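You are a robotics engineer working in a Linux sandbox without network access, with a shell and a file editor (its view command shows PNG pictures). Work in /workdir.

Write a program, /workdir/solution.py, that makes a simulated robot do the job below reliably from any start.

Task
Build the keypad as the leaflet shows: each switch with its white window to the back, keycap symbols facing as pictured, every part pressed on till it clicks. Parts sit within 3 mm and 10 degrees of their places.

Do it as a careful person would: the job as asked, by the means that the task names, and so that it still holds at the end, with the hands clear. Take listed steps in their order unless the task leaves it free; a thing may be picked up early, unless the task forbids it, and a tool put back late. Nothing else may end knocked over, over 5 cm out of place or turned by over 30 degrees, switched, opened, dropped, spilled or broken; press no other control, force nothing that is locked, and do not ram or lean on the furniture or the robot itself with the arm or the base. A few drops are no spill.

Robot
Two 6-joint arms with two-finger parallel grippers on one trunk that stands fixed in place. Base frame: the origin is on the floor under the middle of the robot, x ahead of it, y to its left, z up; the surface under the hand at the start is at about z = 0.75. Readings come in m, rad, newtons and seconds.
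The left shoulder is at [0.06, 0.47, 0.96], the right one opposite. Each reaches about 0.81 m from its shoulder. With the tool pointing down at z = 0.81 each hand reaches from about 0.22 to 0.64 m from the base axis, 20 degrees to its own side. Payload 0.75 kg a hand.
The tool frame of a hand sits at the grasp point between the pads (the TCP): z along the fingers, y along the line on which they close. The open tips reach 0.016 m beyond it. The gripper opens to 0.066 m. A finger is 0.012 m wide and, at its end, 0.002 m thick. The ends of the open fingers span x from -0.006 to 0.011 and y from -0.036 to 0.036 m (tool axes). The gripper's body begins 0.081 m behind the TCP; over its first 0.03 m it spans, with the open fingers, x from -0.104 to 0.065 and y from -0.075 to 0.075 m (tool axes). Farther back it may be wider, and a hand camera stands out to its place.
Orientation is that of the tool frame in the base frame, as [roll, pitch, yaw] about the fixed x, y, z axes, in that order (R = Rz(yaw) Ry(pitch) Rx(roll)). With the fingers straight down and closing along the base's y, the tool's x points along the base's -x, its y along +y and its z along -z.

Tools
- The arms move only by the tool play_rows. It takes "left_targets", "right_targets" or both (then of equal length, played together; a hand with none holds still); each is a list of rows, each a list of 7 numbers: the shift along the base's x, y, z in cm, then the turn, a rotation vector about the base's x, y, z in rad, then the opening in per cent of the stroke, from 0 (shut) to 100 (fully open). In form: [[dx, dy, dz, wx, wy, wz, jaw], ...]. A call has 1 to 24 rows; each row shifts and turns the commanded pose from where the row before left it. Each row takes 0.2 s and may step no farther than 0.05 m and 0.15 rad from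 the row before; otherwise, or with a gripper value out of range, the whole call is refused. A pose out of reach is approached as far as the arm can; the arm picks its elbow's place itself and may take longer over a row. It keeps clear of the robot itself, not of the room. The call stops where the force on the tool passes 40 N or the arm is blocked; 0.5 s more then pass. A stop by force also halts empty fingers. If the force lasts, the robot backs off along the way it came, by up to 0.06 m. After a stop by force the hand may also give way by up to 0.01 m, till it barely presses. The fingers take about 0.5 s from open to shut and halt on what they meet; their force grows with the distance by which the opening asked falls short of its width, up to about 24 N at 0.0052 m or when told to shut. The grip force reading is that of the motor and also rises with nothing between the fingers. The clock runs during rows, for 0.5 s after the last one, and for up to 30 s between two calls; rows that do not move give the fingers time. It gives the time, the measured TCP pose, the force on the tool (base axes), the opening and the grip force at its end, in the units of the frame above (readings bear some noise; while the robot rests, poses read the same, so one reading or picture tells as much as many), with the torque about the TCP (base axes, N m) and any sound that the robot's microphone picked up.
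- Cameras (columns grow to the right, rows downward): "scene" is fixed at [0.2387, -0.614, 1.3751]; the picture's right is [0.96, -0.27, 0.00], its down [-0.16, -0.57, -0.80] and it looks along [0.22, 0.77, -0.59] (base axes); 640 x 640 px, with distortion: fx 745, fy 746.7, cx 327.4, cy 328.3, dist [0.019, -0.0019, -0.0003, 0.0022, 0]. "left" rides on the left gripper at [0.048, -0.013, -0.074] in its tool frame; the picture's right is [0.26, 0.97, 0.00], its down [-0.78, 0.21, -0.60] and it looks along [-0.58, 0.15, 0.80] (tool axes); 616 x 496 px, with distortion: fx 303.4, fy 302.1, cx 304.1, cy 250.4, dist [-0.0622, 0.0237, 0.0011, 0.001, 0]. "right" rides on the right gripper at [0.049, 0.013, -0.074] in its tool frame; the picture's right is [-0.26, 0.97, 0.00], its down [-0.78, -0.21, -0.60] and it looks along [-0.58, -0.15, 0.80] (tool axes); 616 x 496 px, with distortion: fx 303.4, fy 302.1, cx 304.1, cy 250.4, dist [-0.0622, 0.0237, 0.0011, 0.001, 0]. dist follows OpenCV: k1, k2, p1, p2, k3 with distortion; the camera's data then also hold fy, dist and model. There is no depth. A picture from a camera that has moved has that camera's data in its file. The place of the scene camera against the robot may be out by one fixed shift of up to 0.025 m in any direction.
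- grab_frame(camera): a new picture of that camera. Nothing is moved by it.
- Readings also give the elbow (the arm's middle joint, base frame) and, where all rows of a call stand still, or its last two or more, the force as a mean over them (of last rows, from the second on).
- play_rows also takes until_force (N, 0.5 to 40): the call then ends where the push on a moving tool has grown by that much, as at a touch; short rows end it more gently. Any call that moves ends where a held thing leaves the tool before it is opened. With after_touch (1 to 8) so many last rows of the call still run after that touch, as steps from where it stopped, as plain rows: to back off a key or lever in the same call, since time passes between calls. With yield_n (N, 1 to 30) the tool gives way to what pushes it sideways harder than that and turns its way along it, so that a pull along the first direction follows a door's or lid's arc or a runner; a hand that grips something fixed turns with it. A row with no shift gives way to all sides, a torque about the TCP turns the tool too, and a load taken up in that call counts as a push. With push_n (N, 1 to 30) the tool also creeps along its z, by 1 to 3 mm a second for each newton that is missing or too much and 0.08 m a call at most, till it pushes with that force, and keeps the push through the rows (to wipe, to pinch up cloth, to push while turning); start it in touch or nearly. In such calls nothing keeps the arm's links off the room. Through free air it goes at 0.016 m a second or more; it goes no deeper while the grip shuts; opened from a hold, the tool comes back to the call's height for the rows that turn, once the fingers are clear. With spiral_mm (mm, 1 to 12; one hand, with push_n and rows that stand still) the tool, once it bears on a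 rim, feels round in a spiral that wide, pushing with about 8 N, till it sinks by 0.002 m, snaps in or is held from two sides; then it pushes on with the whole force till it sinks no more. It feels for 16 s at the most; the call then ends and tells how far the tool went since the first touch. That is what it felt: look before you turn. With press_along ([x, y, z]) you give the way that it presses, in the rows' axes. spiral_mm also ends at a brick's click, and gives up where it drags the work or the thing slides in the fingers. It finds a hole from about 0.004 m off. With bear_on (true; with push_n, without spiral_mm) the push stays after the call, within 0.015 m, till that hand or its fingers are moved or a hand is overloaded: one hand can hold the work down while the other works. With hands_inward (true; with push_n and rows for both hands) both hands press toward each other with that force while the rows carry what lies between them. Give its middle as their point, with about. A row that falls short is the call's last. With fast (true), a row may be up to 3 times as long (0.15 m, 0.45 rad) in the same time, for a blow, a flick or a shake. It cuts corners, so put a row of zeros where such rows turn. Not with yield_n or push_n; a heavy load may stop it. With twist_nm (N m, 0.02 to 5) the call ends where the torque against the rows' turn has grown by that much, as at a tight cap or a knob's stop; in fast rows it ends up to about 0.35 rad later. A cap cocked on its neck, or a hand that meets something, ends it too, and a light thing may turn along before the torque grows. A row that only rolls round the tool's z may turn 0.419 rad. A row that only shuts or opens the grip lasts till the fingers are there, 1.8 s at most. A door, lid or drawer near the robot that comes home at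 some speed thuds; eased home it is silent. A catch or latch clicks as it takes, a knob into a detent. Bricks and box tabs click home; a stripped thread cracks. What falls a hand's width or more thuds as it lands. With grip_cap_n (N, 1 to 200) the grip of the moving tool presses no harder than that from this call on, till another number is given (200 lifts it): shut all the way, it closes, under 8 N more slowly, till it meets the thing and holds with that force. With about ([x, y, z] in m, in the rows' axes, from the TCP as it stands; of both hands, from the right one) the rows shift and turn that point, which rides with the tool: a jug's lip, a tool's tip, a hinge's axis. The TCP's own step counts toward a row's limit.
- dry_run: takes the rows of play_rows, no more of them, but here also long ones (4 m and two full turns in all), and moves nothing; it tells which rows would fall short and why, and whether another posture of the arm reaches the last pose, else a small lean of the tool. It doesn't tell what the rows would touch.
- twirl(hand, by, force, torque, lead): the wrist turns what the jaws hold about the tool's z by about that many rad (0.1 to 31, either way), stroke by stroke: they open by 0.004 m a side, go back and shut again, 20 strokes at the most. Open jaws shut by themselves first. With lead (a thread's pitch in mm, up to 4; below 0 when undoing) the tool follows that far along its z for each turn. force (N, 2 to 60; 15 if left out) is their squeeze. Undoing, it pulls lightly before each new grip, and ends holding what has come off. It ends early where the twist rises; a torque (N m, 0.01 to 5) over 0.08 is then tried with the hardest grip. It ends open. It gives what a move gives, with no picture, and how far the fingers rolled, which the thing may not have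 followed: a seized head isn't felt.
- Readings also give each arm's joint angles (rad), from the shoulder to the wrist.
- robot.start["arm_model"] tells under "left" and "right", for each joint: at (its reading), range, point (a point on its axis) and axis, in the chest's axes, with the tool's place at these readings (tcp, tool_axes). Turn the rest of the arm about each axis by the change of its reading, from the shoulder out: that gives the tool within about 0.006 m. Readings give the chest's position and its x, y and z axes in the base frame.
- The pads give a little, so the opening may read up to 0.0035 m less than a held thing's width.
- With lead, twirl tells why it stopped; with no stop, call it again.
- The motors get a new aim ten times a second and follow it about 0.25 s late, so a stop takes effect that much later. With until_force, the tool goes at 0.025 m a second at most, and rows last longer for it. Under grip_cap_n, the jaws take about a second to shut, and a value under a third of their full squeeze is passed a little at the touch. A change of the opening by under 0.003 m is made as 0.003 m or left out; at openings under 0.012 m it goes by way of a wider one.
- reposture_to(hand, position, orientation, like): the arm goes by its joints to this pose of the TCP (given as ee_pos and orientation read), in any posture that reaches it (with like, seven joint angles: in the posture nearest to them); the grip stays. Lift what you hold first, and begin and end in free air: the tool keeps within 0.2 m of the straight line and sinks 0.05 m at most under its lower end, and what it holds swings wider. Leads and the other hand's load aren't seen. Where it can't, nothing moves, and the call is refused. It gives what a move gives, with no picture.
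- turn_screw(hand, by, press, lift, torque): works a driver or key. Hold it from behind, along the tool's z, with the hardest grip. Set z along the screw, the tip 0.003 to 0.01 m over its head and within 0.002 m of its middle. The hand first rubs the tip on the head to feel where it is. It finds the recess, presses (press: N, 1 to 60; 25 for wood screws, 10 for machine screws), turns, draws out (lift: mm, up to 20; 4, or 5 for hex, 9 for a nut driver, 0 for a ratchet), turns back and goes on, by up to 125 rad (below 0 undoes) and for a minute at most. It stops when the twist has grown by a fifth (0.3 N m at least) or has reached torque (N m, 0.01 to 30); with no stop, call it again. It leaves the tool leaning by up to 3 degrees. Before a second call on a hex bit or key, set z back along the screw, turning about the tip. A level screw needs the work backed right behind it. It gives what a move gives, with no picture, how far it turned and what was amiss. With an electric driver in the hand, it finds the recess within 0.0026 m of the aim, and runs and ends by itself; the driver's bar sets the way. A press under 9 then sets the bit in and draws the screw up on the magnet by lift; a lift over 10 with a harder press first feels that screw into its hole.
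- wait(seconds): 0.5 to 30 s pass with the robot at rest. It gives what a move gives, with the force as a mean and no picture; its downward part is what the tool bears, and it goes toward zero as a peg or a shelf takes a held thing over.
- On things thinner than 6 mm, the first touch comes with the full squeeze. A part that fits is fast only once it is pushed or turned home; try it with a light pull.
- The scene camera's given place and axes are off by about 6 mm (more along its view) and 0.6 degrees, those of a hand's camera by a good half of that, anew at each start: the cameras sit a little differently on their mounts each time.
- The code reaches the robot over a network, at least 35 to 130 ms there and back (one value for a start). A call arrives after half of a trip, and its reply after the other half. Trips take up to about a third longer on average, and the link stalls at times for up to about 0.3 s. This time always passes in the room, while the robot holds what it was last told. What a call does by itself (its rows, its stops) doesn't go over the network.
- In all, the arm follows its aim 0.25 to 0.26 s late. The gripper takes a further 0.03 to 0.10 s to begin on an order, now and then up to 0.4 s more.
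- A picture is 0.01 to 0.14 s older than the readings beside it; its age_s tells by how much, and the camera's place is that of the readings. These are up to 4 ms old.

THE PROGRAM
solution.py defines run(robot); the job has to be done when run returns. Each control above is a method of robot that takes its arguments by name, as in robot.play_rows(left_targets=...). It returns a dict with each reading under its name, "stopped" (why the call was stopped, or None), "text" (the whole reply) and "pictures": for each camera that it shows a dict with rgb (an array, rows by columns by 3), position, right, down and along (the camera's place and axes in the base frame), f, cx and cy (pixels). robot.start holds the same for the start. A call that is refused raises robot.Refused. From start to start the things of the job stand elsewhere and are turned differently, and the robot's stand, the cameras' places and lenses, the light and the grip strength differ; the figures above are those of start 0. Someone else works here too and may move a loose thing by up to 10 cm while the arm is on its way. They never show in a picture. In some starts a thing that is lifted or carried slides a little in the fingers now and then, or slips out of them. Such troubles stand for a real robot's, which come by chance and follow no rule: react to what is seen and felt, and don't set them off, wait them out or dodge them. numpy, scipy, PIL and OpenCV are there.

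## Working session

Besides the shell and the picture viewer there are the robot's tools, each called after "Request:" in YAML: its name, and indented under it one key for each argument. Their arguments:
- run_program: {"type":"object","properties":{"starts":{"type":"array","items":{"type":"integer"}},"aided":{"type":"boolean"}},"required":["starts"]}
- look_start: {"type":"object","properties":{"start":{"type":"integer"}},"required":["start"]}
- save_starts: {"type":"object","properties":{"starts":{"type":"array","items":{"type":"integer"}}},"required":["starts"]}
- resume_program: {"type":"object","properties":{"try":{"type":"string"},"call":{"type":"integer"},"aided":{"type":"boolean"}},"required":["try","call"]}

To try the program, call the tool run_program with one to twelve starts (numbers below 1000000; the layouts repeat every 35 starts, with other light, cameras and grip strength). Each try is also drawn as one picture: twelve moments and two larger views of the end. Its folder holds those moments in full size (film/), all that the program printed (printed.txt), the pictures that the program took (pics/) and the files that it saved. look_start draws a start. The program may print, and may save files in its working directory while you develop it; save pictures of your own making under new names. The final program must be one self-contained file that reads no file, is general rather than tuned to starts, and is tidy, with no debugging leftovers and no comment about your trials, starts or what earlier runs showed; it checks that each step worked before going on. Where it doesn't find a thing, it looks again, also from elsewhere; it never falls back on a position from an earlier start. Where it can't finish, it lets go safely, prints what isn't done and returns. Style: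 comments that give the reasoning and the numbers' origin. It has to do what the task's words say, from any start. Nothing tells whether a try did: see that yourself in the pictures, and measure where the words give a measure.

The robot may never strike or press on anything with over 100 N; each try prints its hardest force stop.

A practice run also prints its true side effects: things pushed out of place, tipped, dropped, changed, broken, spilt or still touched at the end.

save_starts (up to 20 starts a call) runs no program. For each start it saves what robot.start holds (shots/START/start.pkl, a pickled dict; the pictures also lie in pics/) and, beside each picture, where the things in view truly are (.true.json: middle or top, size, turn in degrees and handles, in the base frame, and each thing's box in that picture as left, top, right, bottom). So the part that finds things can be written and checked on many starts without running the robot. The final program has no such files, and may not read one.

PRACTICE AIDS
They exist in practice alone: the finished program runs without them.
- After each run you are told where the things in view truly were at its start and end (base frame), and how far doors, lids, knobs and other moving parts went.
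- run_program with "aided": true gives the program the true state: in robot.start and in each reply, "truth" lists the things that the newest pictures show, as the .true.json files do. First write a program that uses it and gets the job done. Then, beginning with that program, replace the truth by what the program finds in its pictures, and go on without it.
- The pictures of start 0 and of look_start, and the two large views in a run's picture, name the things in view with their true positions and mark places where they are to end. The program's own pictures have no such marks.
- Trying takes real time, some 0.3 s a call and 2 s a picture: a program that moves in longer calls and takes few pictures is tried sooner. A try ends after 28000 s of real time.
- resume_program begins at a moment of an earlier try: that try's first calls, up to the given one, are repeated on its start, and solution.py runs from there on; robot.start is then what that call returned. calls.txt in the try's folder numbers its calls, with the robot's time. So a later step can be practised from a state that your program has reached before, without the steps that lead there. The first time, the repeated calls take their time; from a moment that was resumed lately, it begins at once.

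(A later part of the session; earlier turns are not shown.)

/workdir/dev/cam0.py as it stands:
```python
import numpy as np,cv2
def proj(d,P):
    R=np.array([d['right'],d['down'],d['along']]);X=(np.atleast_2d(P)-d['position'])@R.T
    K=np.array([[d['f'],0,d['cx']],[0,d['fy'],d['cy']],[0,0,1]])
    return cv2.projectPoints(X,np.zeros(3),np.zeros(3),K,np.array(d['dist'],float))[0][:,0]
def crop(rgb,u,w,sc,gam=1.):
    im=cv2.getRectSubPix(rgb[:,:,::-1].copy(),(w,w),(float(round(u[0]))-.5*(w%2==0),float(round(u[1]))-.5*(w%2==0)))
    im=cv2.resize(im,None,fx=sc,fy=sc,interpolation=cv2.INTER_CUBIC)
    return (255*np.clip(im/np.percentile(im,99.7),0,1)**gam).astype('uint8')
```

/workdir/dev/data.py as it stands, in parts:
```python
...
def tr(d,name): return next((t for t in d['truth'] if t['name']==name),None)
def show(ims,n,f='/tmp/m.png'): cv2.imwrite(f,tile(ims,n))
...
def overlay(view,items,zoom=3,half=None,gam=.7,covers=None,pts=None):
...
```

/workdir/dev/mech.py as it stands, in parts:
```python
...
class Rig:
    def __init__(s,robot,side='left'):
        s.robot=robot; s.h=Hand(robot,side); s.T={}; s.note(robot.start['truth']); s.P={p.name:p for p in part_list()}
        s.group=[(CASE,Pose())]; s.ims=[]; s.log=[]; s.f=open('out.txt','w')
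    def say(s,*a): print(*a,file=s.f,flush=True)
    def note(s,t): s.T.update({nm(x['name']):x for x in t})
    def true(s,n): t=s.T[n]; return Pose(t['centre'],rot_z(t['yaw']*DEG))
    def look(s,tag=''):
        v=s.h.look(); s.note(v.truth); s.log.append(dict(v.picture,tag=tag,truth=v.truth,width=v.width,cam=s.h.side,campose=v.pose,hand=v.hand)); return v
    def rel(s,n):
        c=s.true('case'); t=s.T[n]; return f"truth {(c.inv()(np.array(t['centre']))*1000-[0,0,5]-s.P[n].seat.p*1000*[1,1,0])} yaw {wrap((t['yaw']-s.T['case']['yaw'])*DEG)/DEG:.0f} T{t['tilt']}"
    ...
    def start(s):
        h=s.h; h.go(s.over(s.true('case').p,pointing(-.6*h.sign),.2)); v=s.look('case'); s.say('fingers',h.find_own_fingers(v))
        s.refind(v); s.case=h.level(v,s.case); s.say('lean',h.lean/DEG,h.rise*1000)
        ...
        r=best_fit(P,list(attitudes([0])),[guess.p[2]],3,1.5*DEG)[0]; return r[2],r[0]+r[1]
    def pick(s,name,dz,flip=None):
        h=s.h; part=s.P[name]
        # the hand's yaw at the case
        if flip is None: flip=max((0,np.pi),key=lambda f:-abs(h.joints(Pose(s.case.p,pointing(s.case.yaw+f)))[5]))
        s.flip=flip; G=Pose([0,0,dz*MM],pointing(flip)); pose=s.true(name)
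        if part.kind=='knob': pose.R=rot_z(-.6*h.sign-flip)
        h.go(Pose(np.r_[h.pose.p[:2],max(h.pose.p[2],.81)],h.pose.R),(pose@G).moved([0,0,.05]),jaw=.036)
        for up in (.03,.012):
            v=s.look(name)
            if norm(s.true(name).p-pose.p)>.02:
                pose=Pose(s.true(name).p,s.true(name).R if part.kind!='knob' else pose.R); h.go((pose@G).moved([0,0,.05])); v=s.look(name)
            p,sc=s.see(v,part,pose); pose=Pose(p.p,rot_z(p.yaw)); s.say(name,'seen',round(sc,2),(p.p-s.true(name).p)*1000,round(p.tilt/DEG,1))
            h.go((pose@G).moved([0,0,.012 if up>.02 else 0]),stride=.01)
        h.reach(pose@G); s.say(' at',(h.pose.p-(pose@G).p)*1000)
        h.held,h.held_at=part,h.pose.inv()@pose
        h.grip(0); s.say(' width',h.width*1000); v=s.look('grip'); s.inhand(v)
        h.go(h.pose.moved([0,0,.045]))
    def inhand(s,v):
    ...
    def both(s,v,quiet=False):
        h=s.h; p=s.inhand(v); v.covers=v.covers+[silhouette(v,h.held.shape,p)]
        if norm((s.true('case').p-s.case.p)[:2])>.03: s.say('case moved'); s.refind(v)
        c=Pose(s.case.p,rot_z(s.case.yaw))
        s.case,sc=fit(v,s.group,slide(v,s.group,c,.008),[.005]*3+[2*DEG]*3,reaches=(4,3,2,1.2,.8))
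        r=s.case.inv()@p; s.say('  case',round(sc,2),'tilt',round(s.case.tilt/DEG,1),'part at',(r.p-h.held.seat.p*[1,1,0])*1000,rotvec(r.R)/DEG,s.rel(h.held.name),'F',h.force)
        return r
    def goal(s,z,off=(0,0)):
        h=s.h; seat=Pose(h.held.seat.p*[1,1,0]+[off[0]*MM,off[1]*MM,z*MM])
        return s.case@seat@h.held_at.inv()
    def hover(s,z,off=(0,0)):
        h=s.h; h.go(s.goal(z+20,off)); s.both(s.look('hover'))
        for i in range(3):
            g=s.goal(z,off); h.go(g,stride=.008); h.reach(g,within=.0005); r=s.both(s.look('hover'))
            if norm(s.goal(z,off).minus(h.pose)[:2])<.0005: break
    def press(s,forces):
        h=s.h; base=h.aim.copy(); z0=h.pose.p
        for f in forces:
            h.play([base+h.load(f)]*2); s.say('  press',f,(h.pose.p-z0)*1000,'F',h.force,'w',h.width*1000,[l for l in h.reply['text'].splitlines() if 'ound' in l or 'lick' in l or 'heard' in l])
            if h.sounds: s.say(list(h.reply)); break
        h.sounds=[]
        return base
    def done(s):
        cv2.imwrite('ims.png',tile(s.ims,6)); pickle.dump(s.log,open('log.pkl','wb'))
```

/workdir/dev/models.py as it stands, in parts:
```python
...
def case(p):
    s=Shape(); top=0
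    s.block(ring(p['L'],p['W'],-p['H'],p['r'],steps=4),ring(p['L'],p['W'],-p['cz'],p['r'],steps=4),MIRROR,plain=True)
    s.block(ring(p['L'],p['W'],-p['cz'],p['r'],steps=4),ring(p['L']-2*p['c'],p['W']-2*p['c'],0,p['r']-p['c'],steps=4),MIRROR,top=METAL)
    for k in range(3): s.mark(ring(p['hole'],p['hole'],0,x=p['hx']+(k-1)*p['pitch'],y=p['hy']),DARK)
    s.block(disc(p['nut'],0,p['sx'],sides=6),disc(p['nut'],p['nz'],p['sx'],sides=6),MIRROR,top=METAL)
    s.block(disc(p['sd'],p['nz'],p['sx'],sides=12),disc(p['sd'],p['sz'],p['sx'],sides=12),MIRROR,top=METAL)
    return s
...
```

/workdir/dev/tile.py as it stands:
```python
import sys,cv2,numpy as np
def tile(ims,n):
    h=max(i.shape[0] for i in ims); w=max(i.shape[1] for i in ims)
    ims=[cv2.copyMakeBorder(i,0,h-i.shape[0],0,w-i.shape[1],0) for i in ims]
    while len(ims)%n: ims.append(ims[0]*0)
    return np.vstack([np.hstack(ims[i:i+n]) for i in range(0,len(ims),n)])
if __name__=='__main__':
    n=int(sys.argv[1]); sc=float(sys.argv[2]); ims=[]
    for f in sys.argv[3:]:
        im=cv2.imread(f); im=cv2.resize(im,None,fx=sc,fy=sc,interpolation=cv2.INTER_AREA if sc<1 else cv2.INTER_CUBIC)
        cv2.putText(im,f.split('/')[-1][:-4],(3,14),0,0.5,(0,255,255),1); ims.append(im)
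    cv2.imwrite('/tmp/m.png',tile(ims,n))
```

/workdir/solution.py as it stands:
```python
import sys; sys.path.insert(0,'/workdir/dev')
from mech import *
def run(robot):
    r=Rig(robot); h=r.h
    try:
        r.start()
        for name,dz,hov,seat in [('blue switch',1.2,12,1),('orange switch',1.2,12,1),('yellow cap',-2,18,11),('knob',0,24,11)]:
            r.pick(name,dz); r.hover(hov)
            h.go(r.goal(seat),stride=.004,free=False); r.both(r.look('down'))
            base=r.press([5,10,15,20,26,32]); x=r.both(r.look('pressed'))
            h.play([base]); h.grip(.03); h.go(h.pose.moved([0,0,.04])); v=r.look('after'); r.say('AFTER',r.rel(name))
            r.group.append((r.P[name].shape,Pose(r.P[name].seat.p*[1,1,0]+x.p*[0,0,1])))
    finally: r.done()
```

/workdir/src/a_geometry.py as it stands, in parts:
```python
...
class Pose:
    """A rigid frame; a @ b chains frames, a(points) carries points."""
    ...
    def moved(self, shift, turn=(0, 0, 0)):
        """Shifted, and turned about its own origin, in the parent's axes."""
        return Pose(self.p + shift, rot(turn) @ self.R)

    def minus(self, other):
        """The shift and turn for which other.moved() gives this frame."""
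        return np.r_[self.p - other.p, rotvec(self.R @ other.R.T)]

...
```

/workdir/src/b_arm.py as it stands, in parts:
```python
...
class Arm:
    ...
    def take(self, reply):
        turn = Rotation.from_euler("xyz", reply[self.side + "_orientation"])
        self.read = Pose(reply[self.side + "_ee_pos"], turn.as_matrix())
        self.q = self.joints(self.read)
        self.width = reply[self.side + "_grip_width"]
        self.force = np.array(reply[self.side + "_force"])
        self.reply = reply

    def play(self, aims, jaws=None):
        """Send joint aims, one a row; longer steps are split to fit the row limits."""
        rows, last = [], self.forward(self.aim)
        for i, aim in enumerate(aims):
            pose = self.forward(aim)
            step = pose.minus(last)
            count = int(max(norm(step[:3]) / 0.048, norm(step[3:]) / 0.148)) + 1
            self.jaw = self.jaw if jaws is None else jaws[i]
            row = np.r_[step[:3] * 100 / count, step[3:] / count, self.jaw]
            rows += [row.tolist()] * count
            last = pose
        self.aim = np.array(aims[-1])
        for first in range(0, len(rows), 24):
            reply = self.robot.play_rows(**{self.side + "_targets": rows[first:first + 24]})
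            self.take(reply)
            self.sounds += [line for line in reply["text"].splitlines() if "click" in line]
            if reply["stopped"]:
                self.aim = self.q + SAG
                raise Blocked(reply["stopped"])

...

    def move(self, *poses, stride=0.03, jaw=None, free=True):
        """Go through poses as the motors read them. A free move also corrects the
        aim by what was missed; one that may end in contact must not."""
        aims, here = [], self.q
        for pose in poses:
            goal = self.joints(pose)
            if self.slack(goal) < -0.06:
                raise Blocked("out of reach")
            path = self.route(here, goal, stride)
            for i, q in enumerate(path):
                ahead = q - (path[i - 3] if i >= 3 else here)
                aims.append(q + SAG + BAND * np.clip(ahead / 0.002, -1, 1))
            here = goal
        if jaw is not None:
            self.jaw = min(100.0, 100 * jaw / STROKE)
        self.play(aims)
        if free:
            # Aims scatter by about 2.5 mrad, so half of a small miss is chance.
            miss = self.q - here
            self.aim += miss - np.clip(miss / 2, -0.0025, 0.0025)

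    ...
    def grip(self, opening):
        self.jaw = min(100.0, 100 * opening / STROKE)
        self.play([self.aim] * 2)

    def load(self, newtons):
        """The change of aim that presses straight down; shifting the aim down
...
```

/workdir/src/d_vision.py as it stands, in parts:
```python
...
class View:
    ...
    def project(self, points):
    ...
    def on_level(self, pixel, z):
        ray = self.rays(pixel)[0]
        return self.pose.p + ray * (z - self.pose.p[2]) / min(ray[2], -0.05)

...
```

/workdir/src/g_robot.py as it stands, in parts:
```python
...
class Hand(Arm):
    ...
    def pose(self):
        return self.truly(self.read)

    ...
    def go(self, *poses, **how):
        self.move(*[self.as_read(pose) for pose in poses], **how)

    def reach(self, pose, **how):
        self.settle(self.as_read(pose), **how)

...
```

View /tmp/m.png

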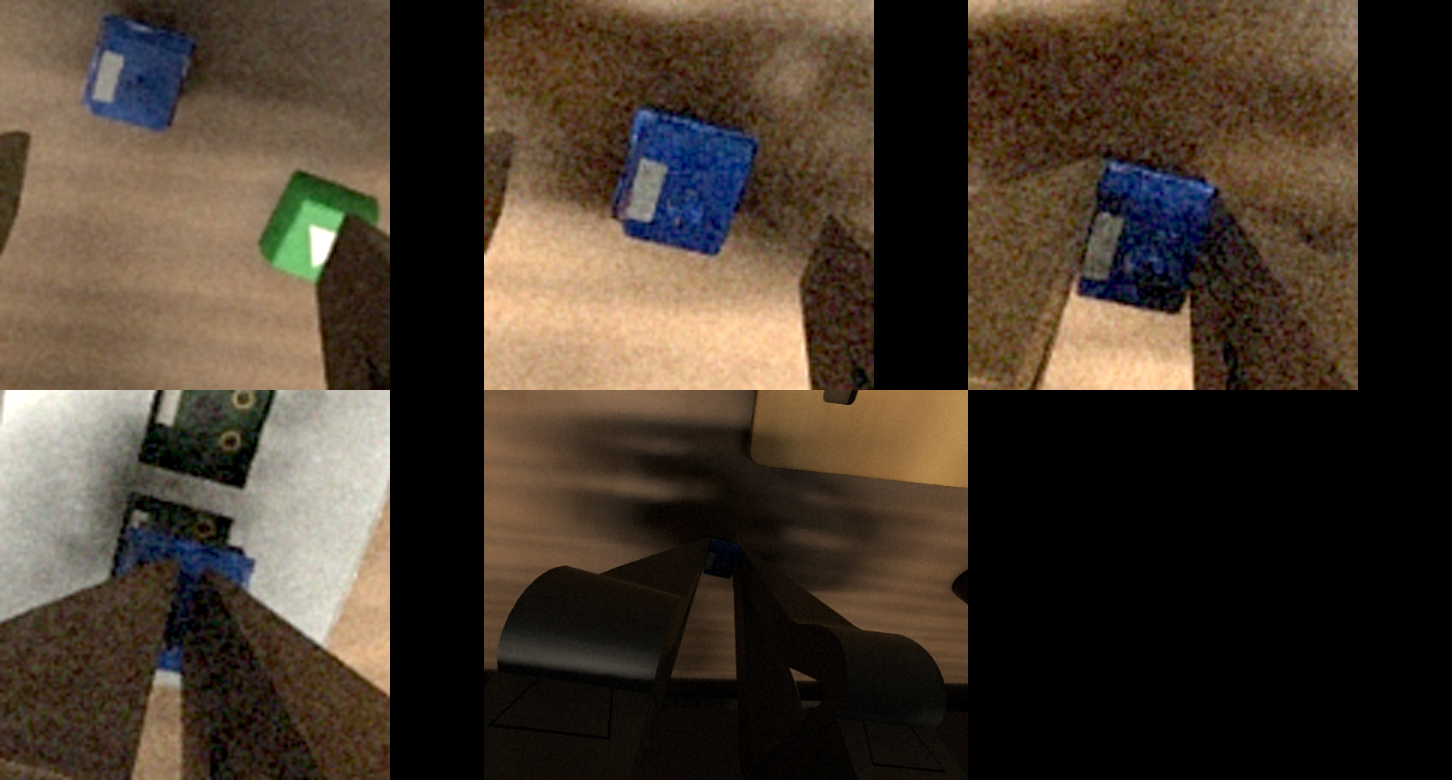

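```bash
cd /workdir && python - <<'E'
s=open('dev/mech.py').read()
old=s[s.index("            h.go((pose@G).moved([0,0,.012 if"):s.index("        h.held,h.held_at=part")]
new='''            if up>.02: h.go((pose@G).moved([0,0,.012]),stride=.01)
        floor=s.true(name).p[2]-part.half_height
        h.go(Pose(np.r_[pose.p[:2],floor-.007],(pose@G).R),stride=.006,free=False); z=h.pose.p[2]+part.half_height
        s.say(' touch',round((h.pose.p[2]-floor)*1000,1),'vision dz',round((pose.p[2]-z)*1000,1),h.force,(h.pose.minus(pose@G)*1000))
        pose.p=v.on_level(v.project(pose.p),z)
        h.go(pose@G,stride=.004); h.reach(pose@G,within=.0005); s.say(' at',(h.pose.p-(pose@G).p)*1000)
'''
s=s.replace(old,new)
s=s.replace("h.go(h.pose.moved([0,0,.045]))","h.go(h.pose.moved([0,0,.045])); s.say(' width',h.width*1000)")
s=s.replace("        r=s.case.inv()@p;","        s.ims.append(overlay(v,[(a,s.case@b) for a,b in s.group],1,165))\n        r=s.case.inv()@p;")
open('dev/mech.py','w').write(s)
s=open('solution.py').read()
s=s.replace("        r.start()\n","        r.start(); a=r.look('n1'); b=r.look('n2'); r.say('noise',np.std(a.rgb.astype(float)-b.rgb)/1.41,np.std(a.image-b.image)/1.41,a.rgb.mean())\n").replace("[5,10,15,20,26,32]","[4,8,12,16,20,24]")
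open('solution.py','w').write(s)
E
```

```text
(no output)
```

Request:
run_program:
  starts: [58,93]
  aided: true

```text
start 58: the program crashed; ended at 12 s after 9 calls; force stops 1, the hardest at 42 N; side effects: none; picture: runs/013_start58/film.png
truly, at the start (base frame, m): keypad case middle [0.439, 0.067, 0.767], turned 149.0 degrees; blue key switch middle [0.293, 0.303, 0.759], turned -11.0 degrees; orange key switch middle [0.492, 0.164, 0.759], turned -137.0 degrees; purple key switch middle [0.445, 0.338, 0.759], turned -66.0 degrees; yellow keycap middle [0.403, 0.229, 0.764], turned -99.0 degrees; green keycap middle [0.263, 0.266, 0.755], turned 164.0 degrees; red keycap middle [0.317, 0.073, 0.755], turned -141.0 degrees; volume knob middle [0.284, 0.163, 0.758], turned -63.0 degrees; keycap rack middle [0.399, -0.07, 0.755], turned -90.0 degrees; leaflet middle [0.633, 0.05, 0.883], turned -89.0 degrees; fuse middle [0.407, -0.253, 0.77], turned -90.0 degrees; switch rack middle [0.399, 0.25, 0.755], turned -90.0 degrees; preamp valve middle [0.477, -0.253, 0.789], turned -90.0 degrees; fuse cap middle [0.407, -0.305, 0.78], turned -90.0 degrees; power valve middle [0.549, -0.253, 0.8], turned -90.0 degrees; preamp valve middle [0.477, -0.305, 0.789], turned -90.0 degrees
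truly, at the end (base frame, m): keypad case middle [0.439, 0.067, 0.767], turned 149.0 degrees; blue key switch middle [0.293, 0.303, 0.759], turned -11.0 degrees; orange key switch middle [0.492, 0.164, 0.759], turned -137.0 degrees; purple key switch middle [0.445, 0.338, 0.759], turned -66.0 degrees; yellow keycap middle [0.403, 0.229, 0.764], turned -99.0 degrees; green keycap middle [0.263, 0.266, 0.755], turned 164.0 degrees; red keycap middle [0.317, 0.073, 0.755], turned -141.0 degrees; volume knob middle [0.284, 0.163, 0.758], turned -63.0 degrees; switch rack middle [0.399, 0.25, 0.755], turned -90.0 degrees; yellow power lead middle [0.233, 0.547, 0.752]; keycap rack middle [0.399, -0.07, 0.755], turned -90.0 degrees; leaflet middle [0.633, 0.05, 0.883], turned -89.0 degrees; fuse middle [0.407, -0.253, 0.77], turned -90.0 degrees; preamp valve middle [0.477, -0.253, 0.789], turned -90.0 degrees; fuse cap middle [0.407, -0.305, 0.78], turned -90.0 degrees; power valve middle [0.549, -0.253, 0.8], turned -90.0 degrees
Traceback (most recent call last):
  File "solution.py", line 8, in run
    r.pick(name,dz); r.hover(hov)
    ~~~~~~^^^^^^^^^
  File "/workdir/dev/mech.py", line 46, in pick
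    h.go(Pose(np.r_[pose.p[:2],floor-.007],(pose@G).R),stride=.006,free=False); z=h.pose.p[2]+part.half_height
    ~~~~^^^^^^^^^^^^^^^^^^^^^^^^^^^^^^^^^^^^^^^^^^^^^^^^^^^^^^^^^^^^^^^^^^^^^^
  File "/workdir/src/g_robot.py", line 37, in go
    self.move(*[self.as_read(pose) for pose in poses], **how)
    ~~~~~~~~~^^^^^^^^^^^^^^^^^^^^^^^^^^^^^^^^^^^^^^^^^^^^^^^^
  File "/workdir/src/b_arm.py", line 126, in move
    self.play(aims)
    ~~~~~~~~~^^^^^^
  File "/workdir/src/b_arm.py", line 87, in play
    raise Blocked(reply["stopped"])
b_arm.Blocked: stopped in row 5 (left hand): the force on the tool passed its limit at 42 N (the readings are from after the stop); the commanded pose is now the measured one

During handling of the above exception, another exception occurred:

Traceback (most recent call last):
  File "solution.py", line 13, in run
    finally: r.done()
             ~~~~~~^^
  File "/workdir/dev/mech.py", line 82, in done
    cv2.imwrite('ims.png',tile(s.ims,6)); pickle.dump(s.log,open('log.pkl','wb'))
                          ~~~~^^^^^^^^^
  File "/workdir/dev/tile.py", line 3, in tile
    h=max(i.shape[0] for i in ims); w=max(i.shape[1] for i in ims)
ValueError: max() iterable argument is empty

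start 93: the program crashed; ended at 18 s after 15 calls; force stops 1, the hardest at 40 N; side effects: none; picture: runs/013_start93/film.png
truly, at the start (base frame, m): keypad case middle [0.439, 0.067, 0.767], turned 149.0 degrees; blue key switch middle [0.293, 0.303, 0.759], turned -11.0 degrees; orange key switch middle [0.492, 0.164, 0.759], turned -137.0 degrees; purple key switch middle [0.445, 0.338, 0.759], turned -66.0 degrees; yellow keycap middle [0.403, 0.229, 0.764], turned -99.0 degrees; green keycap middle [0.263, 0.266, 0.755], turned 164.0 degrees; red keycap middle [0.317, 0.073, 0.755], turned -141.0 degrees; volume knob middle [0.284, 0.163, 0.758], turned -63.0 degrees; switch rack middle [0.399, 0.25, 0.755], turned -90.0 degrees; keycap rack middle [0.399, -0.07, 0.755], turned -90.0 degrees; red patch lead middle [0.335, 0.547, 0.754]; yellow power lead middle [0.233, 0.547, 0.752]; jack plug middle [0.365, 0.639, 0.757], turned 0.0 degrees; jack plug middle [0.305, 0.639, 0.757], turned 0.0 degrees; leaflet middle [0.633, 0.05, 0.883], turned -89.0 degrees; preamp valve middle [0.477, -0.305, 0.789], turned -90.0 degrees
truly, at the end (base frame, m): keypad case middle [0.439, 0.067, 0.767], turned 149.0 degrees; blue key switch middle [0.293, 0.301, 0.759], turned -9.0 degrees; orange key switch middle [0.492, 0.164, 0.759], turned -137.0 degrees; purple key switch middle [0.445, 0.338, 0.759], turned -66.0 degrees; yellow keycap middle [0.403, 0.229, 0.764], turned -99.0 degrees; green keycap middle [0.263, 0.266, 0.755], turned 164.0 degrees; red keycap middle [0.317, 0.073, 0.755], turned -141.0 degrees; volume knob middle [0.284, 0.163, 0.758], turned -63.0 degrees; switch rack middle [0.399, 0.25, 0.755], turned -90.0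 degrees; red patch lead middle [0.335, 0.547, 0.754]; yellow power lead middle [0.233, 0.547, 0.752]; keycap rack middle [0.399, -0.07, 0.755], turned -90.0 degrees; leaflet middle [0.633, 0.05, 0.883], turned -89.0 degrees; preamp valve middle [0.477, -0.305, 0.789], turned -90.0 degrees; power valve middle [0.549, -0.253, 0.8], turned -90.0 degrees; pilot lamp lens middle [0.407, -0.357, 0.778], turned -90.0 degrees
Traceback (most recent call last):
  File "solution.py", line 8, in run
    r.pick(name,dz); r.hover(hov)
    ~~~~~~^^^^^^^^^
  File "/workdir/dev/mech.py", line 51, in pick
    h.grip(0); s.say(' width',h.width*1000); v=s.look('grip'); s.inhand(v)
    ~~~~~~^^^
  File "/workdir/src/b_arm.py", line 142, in grip
    self.play([self.aim] * 2)
    ~~~~~~~~~^^^^^^^^^^^^^^^^
  File "/workdir/src/b_arm.py", line 87, in play
    raise Blocked(reply["stopped"])
b_arm.Blocked: stopped in row 1 (left hand): the force on the tool passed its limit at 40 N (the readings are from after the stop); the commanded pose is now the measured one

During handling of the above exception, another exception occurred:

Traceback (most recent call last):
  File "solution.py", line 13, in run
    finally: r.done()
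             ~~~~~~^^
  File "/workdir/dev/mech.py", line 82, in done
    cv2.imwrite('ims.png',tile(s.ims,6)); pickle.dump(s.log,open('log.pkl','wb'))
                          ~~~~^^^^^^^^^
  File "/workdir/dev/tile.py", line 3, in tile
    h=max(i.shape[0] for i in ims); w=max(i.shape[1] for i in ims)
ValueError: max() iterable argument is empty
```

```bash
cd /workdir && cat runs/013_start*/out.txt | sed 's/  */ /g'; tail -8 runs/013_start93/calls.txt | cut -c1-700
```

```text
fingers 0.9218373207063797
case 0.61
lean [ 0.6 -0.8 0. ] 0.22993130514770144
noise 2.6222820404924208 1.8687065 55.417445625610945
blue switch seen 1.61 [0.7 2.8 1.9] 0.2
blue switch seen 1.47 [1.1 2.2 1.3] 0.4
fingers 0.9650022241502076
case 0.65
lean [ 0.6 -1.5 0. ] -0.6606865216524094
noise 2.5401644527800706 1.7616335 64.83268310990086
blue switch seen 1.65 [-0.3 4.1 0.6] 0.2
blue switch seen 1.5 [-0.5 4.6 1.2] 0.2
 touch -0.4 vision dz 1.6 [-5.2 5. 35.3] [ 1.3 0.4 -11.8 1.4 -2.1 -4.3]
 at [-0.3 0.3 2. ]
8 10.7 s grab_frame
9 12.4 s play_rows
10 13.6 s play_rows
11 14.4 s play_rows
12 15.2 s play_rows
13 16.1 s play_rows
14 17.0 s play_rows
15 17.8 s play_rows
```

```bash
cd /workdir && python - <<'E'
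s=open('src/b_arm.py').read()
s=s.replace("def play(self, aims, jaws=None):","def play(self, aims, jaws=None, **how):").replace('rows[first:first + 24]})','rows[first:first + 24]}, **how)')
s=s.replace("""            self.take(reply)
            self.sounds""","""            self.take(reply)
            if hasattr(self, "trace"): self.trace(rows, reply)  #DEV
            self.sounds""")
s=s.replace("jaw=None, free=True):","jaw=None, free=True, **how):").replace("        self.play(aims)\n        if free","        self.play(aims, **how)\n        if free")
open('src/b_arm.py','w').write(s)
s=open('dev/mech.py').read()
s=s.replace("cv2.imwrite('ims.png',tile(s.ims,6));","s.ims and cv2.imwrite('ims.png',tile(s.ims,6));")
s=s.replace("    def say(s","    def verbose(s): h=s.h; h.trace=lambda rows,r: s.say('   #',len(rows),np.sum(rows,0)[:3]*10,'->',h.pose.p*1000,'F',h.force,'w',round(h.width*1000,1),'aim-q',(h.aim-h.q)*1000,(r['stopped'] or '')[:60])\n    def say(s")
s=s.replace("""        h.go(Pose(np.r_[pose.p[:2],floor-.007],(pose@G).R),stride=.006,free=False); z=h.pose.p[2]+part.half_height
""","""        h.go(Pose(np.r_[pose.p[:2],floor+.007],(pose@G).R),stride=.006)
        try: h.go(Pose(np.r_[pose.p[:2],floor-.010],(pose@G).R),stride=.0015,free=False,until_force=6)
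        except Blocked: pass
        z=h.pose.p[2]+part.half_height
""")
open('dev/mech.py','w').write(s)
E
cat > solution.py <<'E'
import sys; sys.path.insert(0,'/workdir/dev')
from mech import *
def run(robot):
    r=Rig(robot); h=r.h
    try:
        r.start(); r.verbose()
        r.pick('blue switch',1.2)
    except Blocked as e: r.say(e)
    finally: r.done()
E
```

```text
(no output)
```

Request:
run_program:
  starts: [93]
  aided: true

```text
start 93: the program ran to its end; ended at 19 s after 14 calls; force stops 0; side effects: pad switch is still touched; picture: runs/014_start93/film.png
truly, at the start (base frame, m): keypad case middle [0.439, 0.067, 0.767], turned 149.0 degrees; blue key switch middle [0.293, 0.303, 0.759], turned -11.0 degrees; orange key switch middle [0.492, 0.164, 0.759], turned -137.0 degrees; purple key switch middle [0.445, 0.338, 0.759], turned -66.0 degrees; yellow keycap middle [0.403, 0.229, 0.764], turned -99.0 degrees; green keycap middle [0.263, 0.266, 0.755], turned 164.0 degrees; red keycap middle [0.317, 0.073, 0.755], turned -141.0 degrees; volume knob middle [0.284, 0.163, 0.758], turned -63.0 degrees; switch rack middle [0.399, 0.25, 0.755], turned -90.0 degrees; keycap rack middle [0.399, -0.07, 0.755], turned -90.0 degrees; red patch lead middle [0.335, 0.547, 0.754]; yellow power lead middle [0.233, 0.547, 0.752]; jack plug middle [0.365, 0.639, 0.757], turned 0.0 degrees; jack plug middle [0.305, 0.639, 0.757], turned 0.0 degrees; leaflet middle [0.633, 0.05, 0.883], turned -89.0 degrees; preamp valve middle [0.477, -0.305, 0.789], turned -90.0 degrees
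truly, at the end (base frame, m): keypad case middle [0.439, 0.067, 0.767], turned 149.0 degrees; blue key switch middle [0.292, 0.305, 0.805], turned -10.0 degrees; orange key switch middle [0.492, 0.164, 0.759], turned -137.0 degrees; purple key switch middle [0.445, 0.338, 0.759], turned -66.0 degrees; yellow keycap middle [0.403, 0.229, 0.764], turned -99.0 degrees; green keycap middle [0.263, 0.266, 0.755], turned 164.0 degrees; red keycap middle [0.317, 0.073, 0.755], turned -141.0 degrees; volume knob middle [0.284, 0.163, 0.758], turned -63.0 degrees; switch rack middle [0.399, 0.25, 0.755], turned -90.0 degrees; red patch lead middle [0.335, 0.547, 0.754]; yellow power lead middle [0.233, 0.547, 0.752]; keycap rack middle [0.399, -0.07, 0.755], turned -90.0 degrees; leaflet middle [0.633, 0.05, 0.883], turned -89.0 degrees; preamp valve middle [0.477, -0.305, 0.789], turned -90.0 degrees; power valve middle [0.549, -0.253, 0.8], turned -90.0 degrees; pilot lamp lens middle [0.407, -0.357, 0.778], turned -90.0 degrees
```

```bash
cd /workdir && cat runs/014_start*/out.txt | sed 's/  */ /g'
```

```text
fingers 0.9650022241502076
case 0.65
lean [ 0.6 -1.5 0. ] -0.6606865216524094
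 # 22 [-113.8 227.7 -44. ] -> [296.9 300.7 815. ] F [ 5.7 -5. -2.8] w 35.9 aim-q [ -1. -26.8 12. -2.2 -12.1 0.9] 
blue switch seen 1.67 [-0.1 4.1 0.9] 0.3
 # 5 [ -5.4 7.9 -48.6] -> [292.6 308.1 771.8] F [ 0.6 -2.2 3.1] w 35.9 aim-q [ -2.5 -10.7 -2.6 0.5 1.1 -2.4] 
blue switch seen 1.51 [-0.6 4. 1.3] 0.4
 # 3 [ -1.9 -2.9 -15.5] -> [292. 307.3 755.8] F [0.9 0.8 4.1] w 35.9 aim-q [ 4.9 -11.8 0.2 0.6 -2.4 9.1] 
 # 11 [ 2.7 -0.3 -15.8] -> [290.9 308.1 749.8] F [-1.4 0.7 2. ] w 35.9 aim-q [ 0.1 25.5 -2.2 2.9 -49.5 1.4] stopped in row 5 (left hand): the force on the tool changed 
 touch -0.2 vision dz 1.5 [-1.4 0.7 2. ] [ -1.5 1.1 -11.7 7.9 10.9 -2.8]
 # 3 [-0.6 -1.3 13.2] -> [291.4 307.8 760.5] F [ 5.2 -1.3 -4.7] w 35.9 aim-q [ 5.7 -30.1 -4.9 -1.6 3.6 2.5] 
 # 1 [ 1. -1.3 -6.1] -> [290.9 307.7 758.6] F [-3.7 2.7 3.3] w 35.9 aim-q [ 6.2 -9.6 -17.2 -4.2 6.2 1.4] 
 # 1 [ 4. -2.6 8.5] -> [292.1 307.2 760.3] F [-0.6 1.4 -5.4] w 35.9 aim-q [ 6.4 -33.4 -12.1 -4.2 0.2 5.7] 
 at [0.3 0.3 0.3]
 # 2 [0. 0. 0.] -> [292.5 306.8 760.7] F [-0.4 2.3 0.2] w 12.5 aim-q [ 4.8 -33.2 -10.9 -2.9 -0.3 2. ] 
 width 12.5
 in hand 0.49 [ 0.9 -0.1 0.9] [ 1.3 -0.4 -0.4]
 # 2 [-0.4 1.8 46.1] -> [290.8 307.8 806.3] F [-1.1 0.3 -4.9] w 12.5 aim-q [ -1.7 -26.6 -21. 0.9 4.6 4.6] 
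 width 12.5
```

```bash
cd /workdir && cat > solution.py <<'E'
import sys; sys.path.insert(0,'/workdir/dev')
from mech import *
def run(robot):
    r=Rig(robot); h=r.h
    try:
        r.start()
        for name,dz,hov,seat in [('blue switch',.8,12,1),('orange switch',.8,12,1),('yellow cap',-2,18,11),('knob',0,24,11)]:
            r.pick(name,dz); r.hover(hov)
            try:
                h.go(r.goal(seat),stride=.003,free=False); r.both(r.look('down'))
                base=r.press([4,8,12,16,20,24])
            except Blocked as e: r.say(e)
            x=r.both(r.look('pressed'))
            h.play([h.q+SAG]); h.grip(.03); h.go(h.pose.moved([0,0,.04])); v=r.look('after'); r.say('AFTER',r.rel(name))
            r.group.append((r.P[name].shape,Pose(r.P[name].seat.p*[1,1,0]+x.p*[0,0,1])))
    except Blocked as e: r.say(e)
    finally: r.done()
E
```

```text
(no output)
```

Request:
run_program:
  starts: [93]
  aided: true

```text
start 93: the program ran to its end; ended at 20 s after 16 calls; force stops 0; side effects: none; picture: runs/015_start93/film.png
truly, at the start (base frame, m): keypad case middle [0.439, 0.067, 0.767], turned 149.0 degrees; blue key switch middle [0.293, 0.303, 0.759], turned -11.0 degrees; orange key switch middle [0.492, 0.164, 0.759], turned -137.0 degrees; purple key switch middle [0.445, 0.338, 0.759], turned -66.0 degrees; yellow keycap middle [0.403, 0.229, 0.764], turned -99.0 degrees; green keycap middle [0.263, 0.266, 0.755], turned 164.0 degrees; red keycap middle [0.317, 0.073, 0.755], turned -141.0 degrees; volume knob middle [0.284, 0.163, 0.758], turned -63.0 degrees; switch rack middle [0.399, 0.25, 0.755], turned -90.0 degrees; keycap rack middle [0.399, -0.07, 0.755], turned -90.0 degrees; red patch lead middle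 [0.335, 0.547, 0.754]; yellow power lead middle [0.233, 0.547, 0.752]; jack plug middle [0.365, 0.639, 0.757], turned 0.0 degrees; jack plug middle [0.305, 0.639, 0.757], turned 0.0 degrees; leaflet middle [0.633, 0.05, 0.883], turned -89.0 degrees; preamp valve middle [0.477, -0.305, 0.789], turned -90.0 degrees
truly, at the end (base frame, m): keypad case middle [0.439, 0.067, 0.767], turned 149.0 degrees; blue key switch middle [0.291, 0.293, 0.765], turned -10.0 degrees; orange key switch middle [0.492, 0.164, 0.759], turned -137.0 degrees; purple key switch middle [0.445, 0.338, 0.759], turned -66.0 degrees; yellow keycap middle [0.403, 0.229, 0.764], turned -99.0 degrees; green keycap middle [0.263, 0.266, 0.755], turned 164.0 degrees; red keycap middle [0.317, 0.073, 0.755], turned -141.0 degrees; volume knob middle [0.284, 0.163, 0.758], turned -63.0 degrees; switch rack middle [0.399, 0.25, 0.755], turned -90.0 degrees; red patch lead middle [0.335, 0.547, 0.754]; yellow power lead middle [0.233, 0.547, 0.752]; keycap rack middle [0.399, -0.07, 0.755], turned -90.0 degrees; leaflet middle [0.633, 0.05, 0.883], turned -89.0 degrees; preamp valve middle [0.477, -0.305, 0.789], turned -90.0 degrees; power valve middle [0.549, -0.253, 0.8], turned -90.0 degrees; pilot lamp lens middle [0.407, -0.357, 0.778], turned -90.0 degrees
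```

```bash
cd /workdir && cat runs/015_start*/out.txt | sed 's/  */ /g'
```

```text
fingers 0.9650022241502076
case 0.65
lean [ 0.6 -1.5 0. ] -0.6606865216524094
blue switch seen 1.59 [-0.3 3.9 0.3] 0.4
blue switch seen 1.46 [-0.5 4.1 1.4] 0.5
 touch -0.2 vision dz 1.5 [-2.5 1.7 1.4] [ -0.1 0.1 -11.3 -1. 3.5 1.1]
 at [-0.2 -0.1 0.2]
 width 13.299999999999999
 in hand 0.47 [ 1.3 0.1 -0.3] [ 2.6 -0.6 0.1]
 width 13.299999999999999
out of reach
```

```bash
cd /workdir && tail -5 runs/015_start93/calls.txt; ls runs/015_start93 runs/015_start93/film; cat > /tmp/a.py <<'E'
import sys,time; sys.path.insert(0,'/workdir/dev')
from mech import *
from data import *
from cam0 import crop
L=pickle.load(open('/workdir/runs/015_start93/log.pkl','rb'))
ims=[]
for d in L[2:]:
    t=tr(d,'blue key switch'); print(d['tag'],t['centre'],t['tilt'],d['hand'].p*1000,d['width'],d['rgb'].mean())
    ims.append(crop(d['rgb'],(308,200),130,3,.7))
f=sorted(glob.glob('/workdir/runs/015_start93/film/*'))
ims+=[cv2.resize(cv2.imread(x),(390,390)) for x in f[-2:]]
show(ims,4)
E
python /tmp/a.py
```

```text
12 17.2 s play_rows
13 18.0 s play_rows
14 19.2 s play_rows
15 19.4 s grab_frame
16 20.4 s play_rows
runs/015_start93:
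calls.txt
film
film.png
ims.png
log.pkl
out.txt
pics
printed.txt
solution.py

runs/015_start93/film:
00_0s.png
01_0s.png
02_9s.png
03_9s.png
04_9s.png
05_15s.png
06_15s.png
07_20s.png
08_20s.png
09_20s.png
10_20s.png
11_20s.png
blue switch [0.293, 0.303, 0.759] 0 [291.1 309.  771.2] 0.0359 34.05905796152772
grip [0.294, 0.304, 0.76] 5 [291.5 308.1 759.8] 0.0133 34.86679692954895
```

View /tmp/m.png

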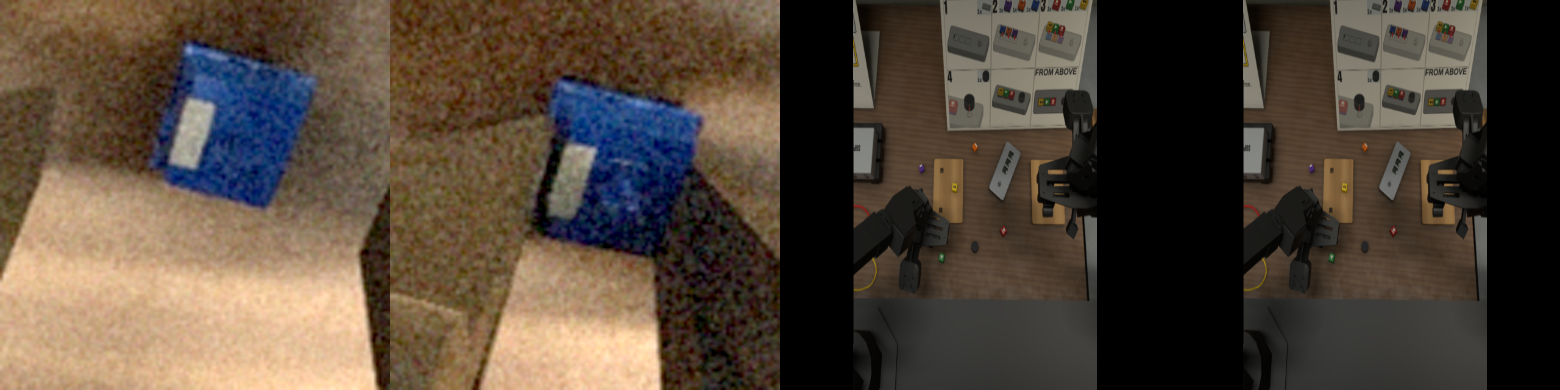

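```bash
cd /workdir && cp solution.py /tmp/sol_mech.py && cat > solution.py <<'E'
def run(robot):
    print(robot.start['text'][:900])
    r=robot.wait(seconds=1); print(r['text'][:400])
E
```

```text
(no output)
```

Request:
resume_program:
  try: "015_start93"
  call: 16

```text
start 93: the program ran to its end; ended at 22 s after 1 calls; force stops 0; side effects: none; picture: runs/016_start93/film.png
truly, at the start (base frame, m): keypad case middle [0.439, 0.067, 0.767], turned 149.0 degrees; blue key switch middle [0.293, 0.303, 0.759], turned -11.0 degrees; orange key switch middle [0.492, 0.164, 0.759], turned -137.0 degrees; purple key switch middle [0.445, 0.338, 0.759], turned -66.0 degrees; yellow keycap middle [0.403, 0.229, 0.764], turned -99.0 degrees; green keycap middle [0.263, 0.266, 0.755], turned 164.0 degrees; red keycap middle [0.317, 0.073, 0.755], turned -141.0 degrees; volume knob middle [0.284, 0.163, 0.758], turned -63.0 degrees; switch rack middle [0.399, 0.25, 0.755], turned -90.0 degrees; keycap rack middle [0.399, -0.07, 0.755], turned -90.0 degrees; red patch lead middle [0.335, 0.547, 0.754]; yellow power lead middle [0.233, 0.547, 0.752]; jack plug middle [0.365, 0.639, 0.757], turned 0.0 degrees; jack plug middle [0.305, 0.639, 0.757], turned 0.0 degrees; leaflet middle [0.633, 0.05, 0.883], turned -89.0 degrees; preamp valve middle [0.477, -0.305, 0.789], turned -90.0 degrees
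truly, at the end (base frame, m): keypad case middle [0.439, 0.067, 0.767], turned 149.0 degrees; blue key switch middle [0.274, 0.28, 0.758], turned -15.0 degrees; orange key switch middle [0.492, 0.164, 0.759], turned -137.0 degrees; purple key switch middle [0.445, 0.338, 0.759], turned -66.0 degrees; yellow keycap middle [0.403, 0.229, 0.764], turned -99.0 degrees; green keycap middle [0.263, 0.265, 0.755], turned 165.0 degrees; red keycap middle [0.317, 0.073, 0.755], turned -141.0 degrees; volume knob middle [0.284, 0.163, 0.758], turned -63.0 degrees; switch rack middle [0.399, 0.25, 0.755], turned -90.0 degrees; red patch lead middle [0.335, 0.547, 0.754]; yellow power lead middle [0.233, 0.547, 0.752]; keycap rack middle [0.399, -0.07, 0.755], turned -90.0 degrees; jack plug middle [0.305, 0.639, 0.757], turned 0.0 degrees; jack plug middle [0.365, 0.639, 0.757], turned 0.0 degrees; leaflet middle [0.633, 0.05, 0.883], turned -89.0 degrees; preamp valve middle [0.477, -0.305, 0.789], turned -90.0 degrees
t: 20.4
left_ee_pos: [0.2897, 0.3076, 0.8215]
left_orientation: [3.142, 0.026, -0.197]
left_force: [-1.7, -0.6, -5.4]
left_torque: [-0.08, -0.01, -0.03]
left_grip_width: 0.0133
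left_gripper_force: 24.5
left_joint angles: [0.609, 0.115, 0.0, 2.33, 0.016, 0.719, -2.744]
left_elbow: [0.137, 0.417, 1.2509]
right_ee_pos: [0.2855, -0.038, 1.0404]
right_orientation: [-3.126, -0.012, -3.135]
right_force: [1.4, 2.3, 1.5]
right_torque: [-0.05, -0.01, -0.01]
right_grip_width: 0.0659
right_gripper_force: 0.1
right_joint angles: [1.087, 0.492, 0.0, 0.93, 0.005, 1.738, 1.08]
right_elbow: [0.1499, -0.2979, 1.1961]
left joints allow a turn about the tool's z of: [0.349, -5.76]
chest position: [-0.0, -0.0, 0.96]
chest axes: [[1.0, 0.0, 0.0], [0.0, 1.0, 0.0], [0.0, 0.0, 1.0]]
t: 22.0
left_ee_pos: [0.29, 0.3074, 0.8225]
left_orientation: [3.142, 0.026, -0.197]
left_force: [-1.0, 0.3, -5.5]
left_mean force: [-0.6, 0.14, -5.95]
left_torque: [-0.06, -0.05, -0.04]
left_grip_width: 0.0
left_gripper_force: 19.9
left_joint angles: [0.607, 0.113, 0.0, 2.328, 0.016, 0.724, -2.744]
left_elbow: [0.1361, 0.4171, 1.2512]
right_ee_pos: [0.2855, -0.038, 1.0404]
right_orientation: [-3.
```

```bash
cd /workdir && python - <<'E'
s=open('dev/mech.py').read()
s=s.replace("def pick(s,name,dz,flip=None):","def pick(s,name,dz,flip=None,force=None):")
s=s.replace("h.grip(0); s.say(' width'","h.jaw=0; h.play([h.aim]*2,grip_cap_n=force or 200); h.grip(0); s.say(' width'")
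s=s.replace("s.f=open('out.txt','w')","s.f=open('out.txt','w'); s.tf=open('trace.txt','w'); s.verbose()")
s=s.replace("h.trace=lambda rows,r: s.say('   #',","h.trace=lambda rows,r: s.tr('   #',")
s=s.replace("    def say(s,*a): print(*a,file=s.f,flush=True)","    def tr(s,*a): print(*a,file=s.tf,flush=True)\n    def say(s,*a): print(*a,file=s.f,flush=True); s.tr(*a)")
s=s.replace("h.go(s.goal(z+20,off))","h.go(s.goal(z+8,off))")
open('dev/mech.py','w').write(s)
E
cat > solution.py <<'E'
import sys; sys.path.insert(0,'/workdir/dev')
from mech import *
def run(robot):
    r=Rig(robot); h=r.h
    def state(name):
        r.note(h.reply['truth']); t=r.T[name]; return f"[w{h.width*1000:.1f} dz{(t['centre'][2]-h.pose.p[2])*1000:.1f} T{t['tilt']}]"
    r.start(); k=0
    for dz,force in [(2,None),(2,10),(-2,None),(-2,10),(1.2,10),(1.2,None),(-3.5,None),(2.5,None),(-1.5,None),(1.5,15)]:
      try:
        name=['purple switch','blue switch'][k%2]; k+=1
        if r.T[name]['tilt']>20: name='orange switch'
        if r.T[name]['tilt']>20: break
        r.pick(name,dz,force=force,flip=0); out=[state(name)]; P=h.pose
        h.go(P.moved([.02,-.03,.03],[0,0,.6*np.sign(h.q[5])])); out.append(state(name)); h.go(P); out.append(state(name))
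        r.say('RESULT',dz,force,*out)
        h.go(P.moved([0,0,-.044]),stride=.008,free=False); h.jaw=55; h.play([h.aim]*2,grip_cap_n=200); h.go(P); r.look()
      except Blocked as e: r.say('RESULT',dz,force,e); h.grip(.036); h.go(h.pose.moved([0,0,.04])); r.look()
    r.done()
E
```

```text
(no output)
```

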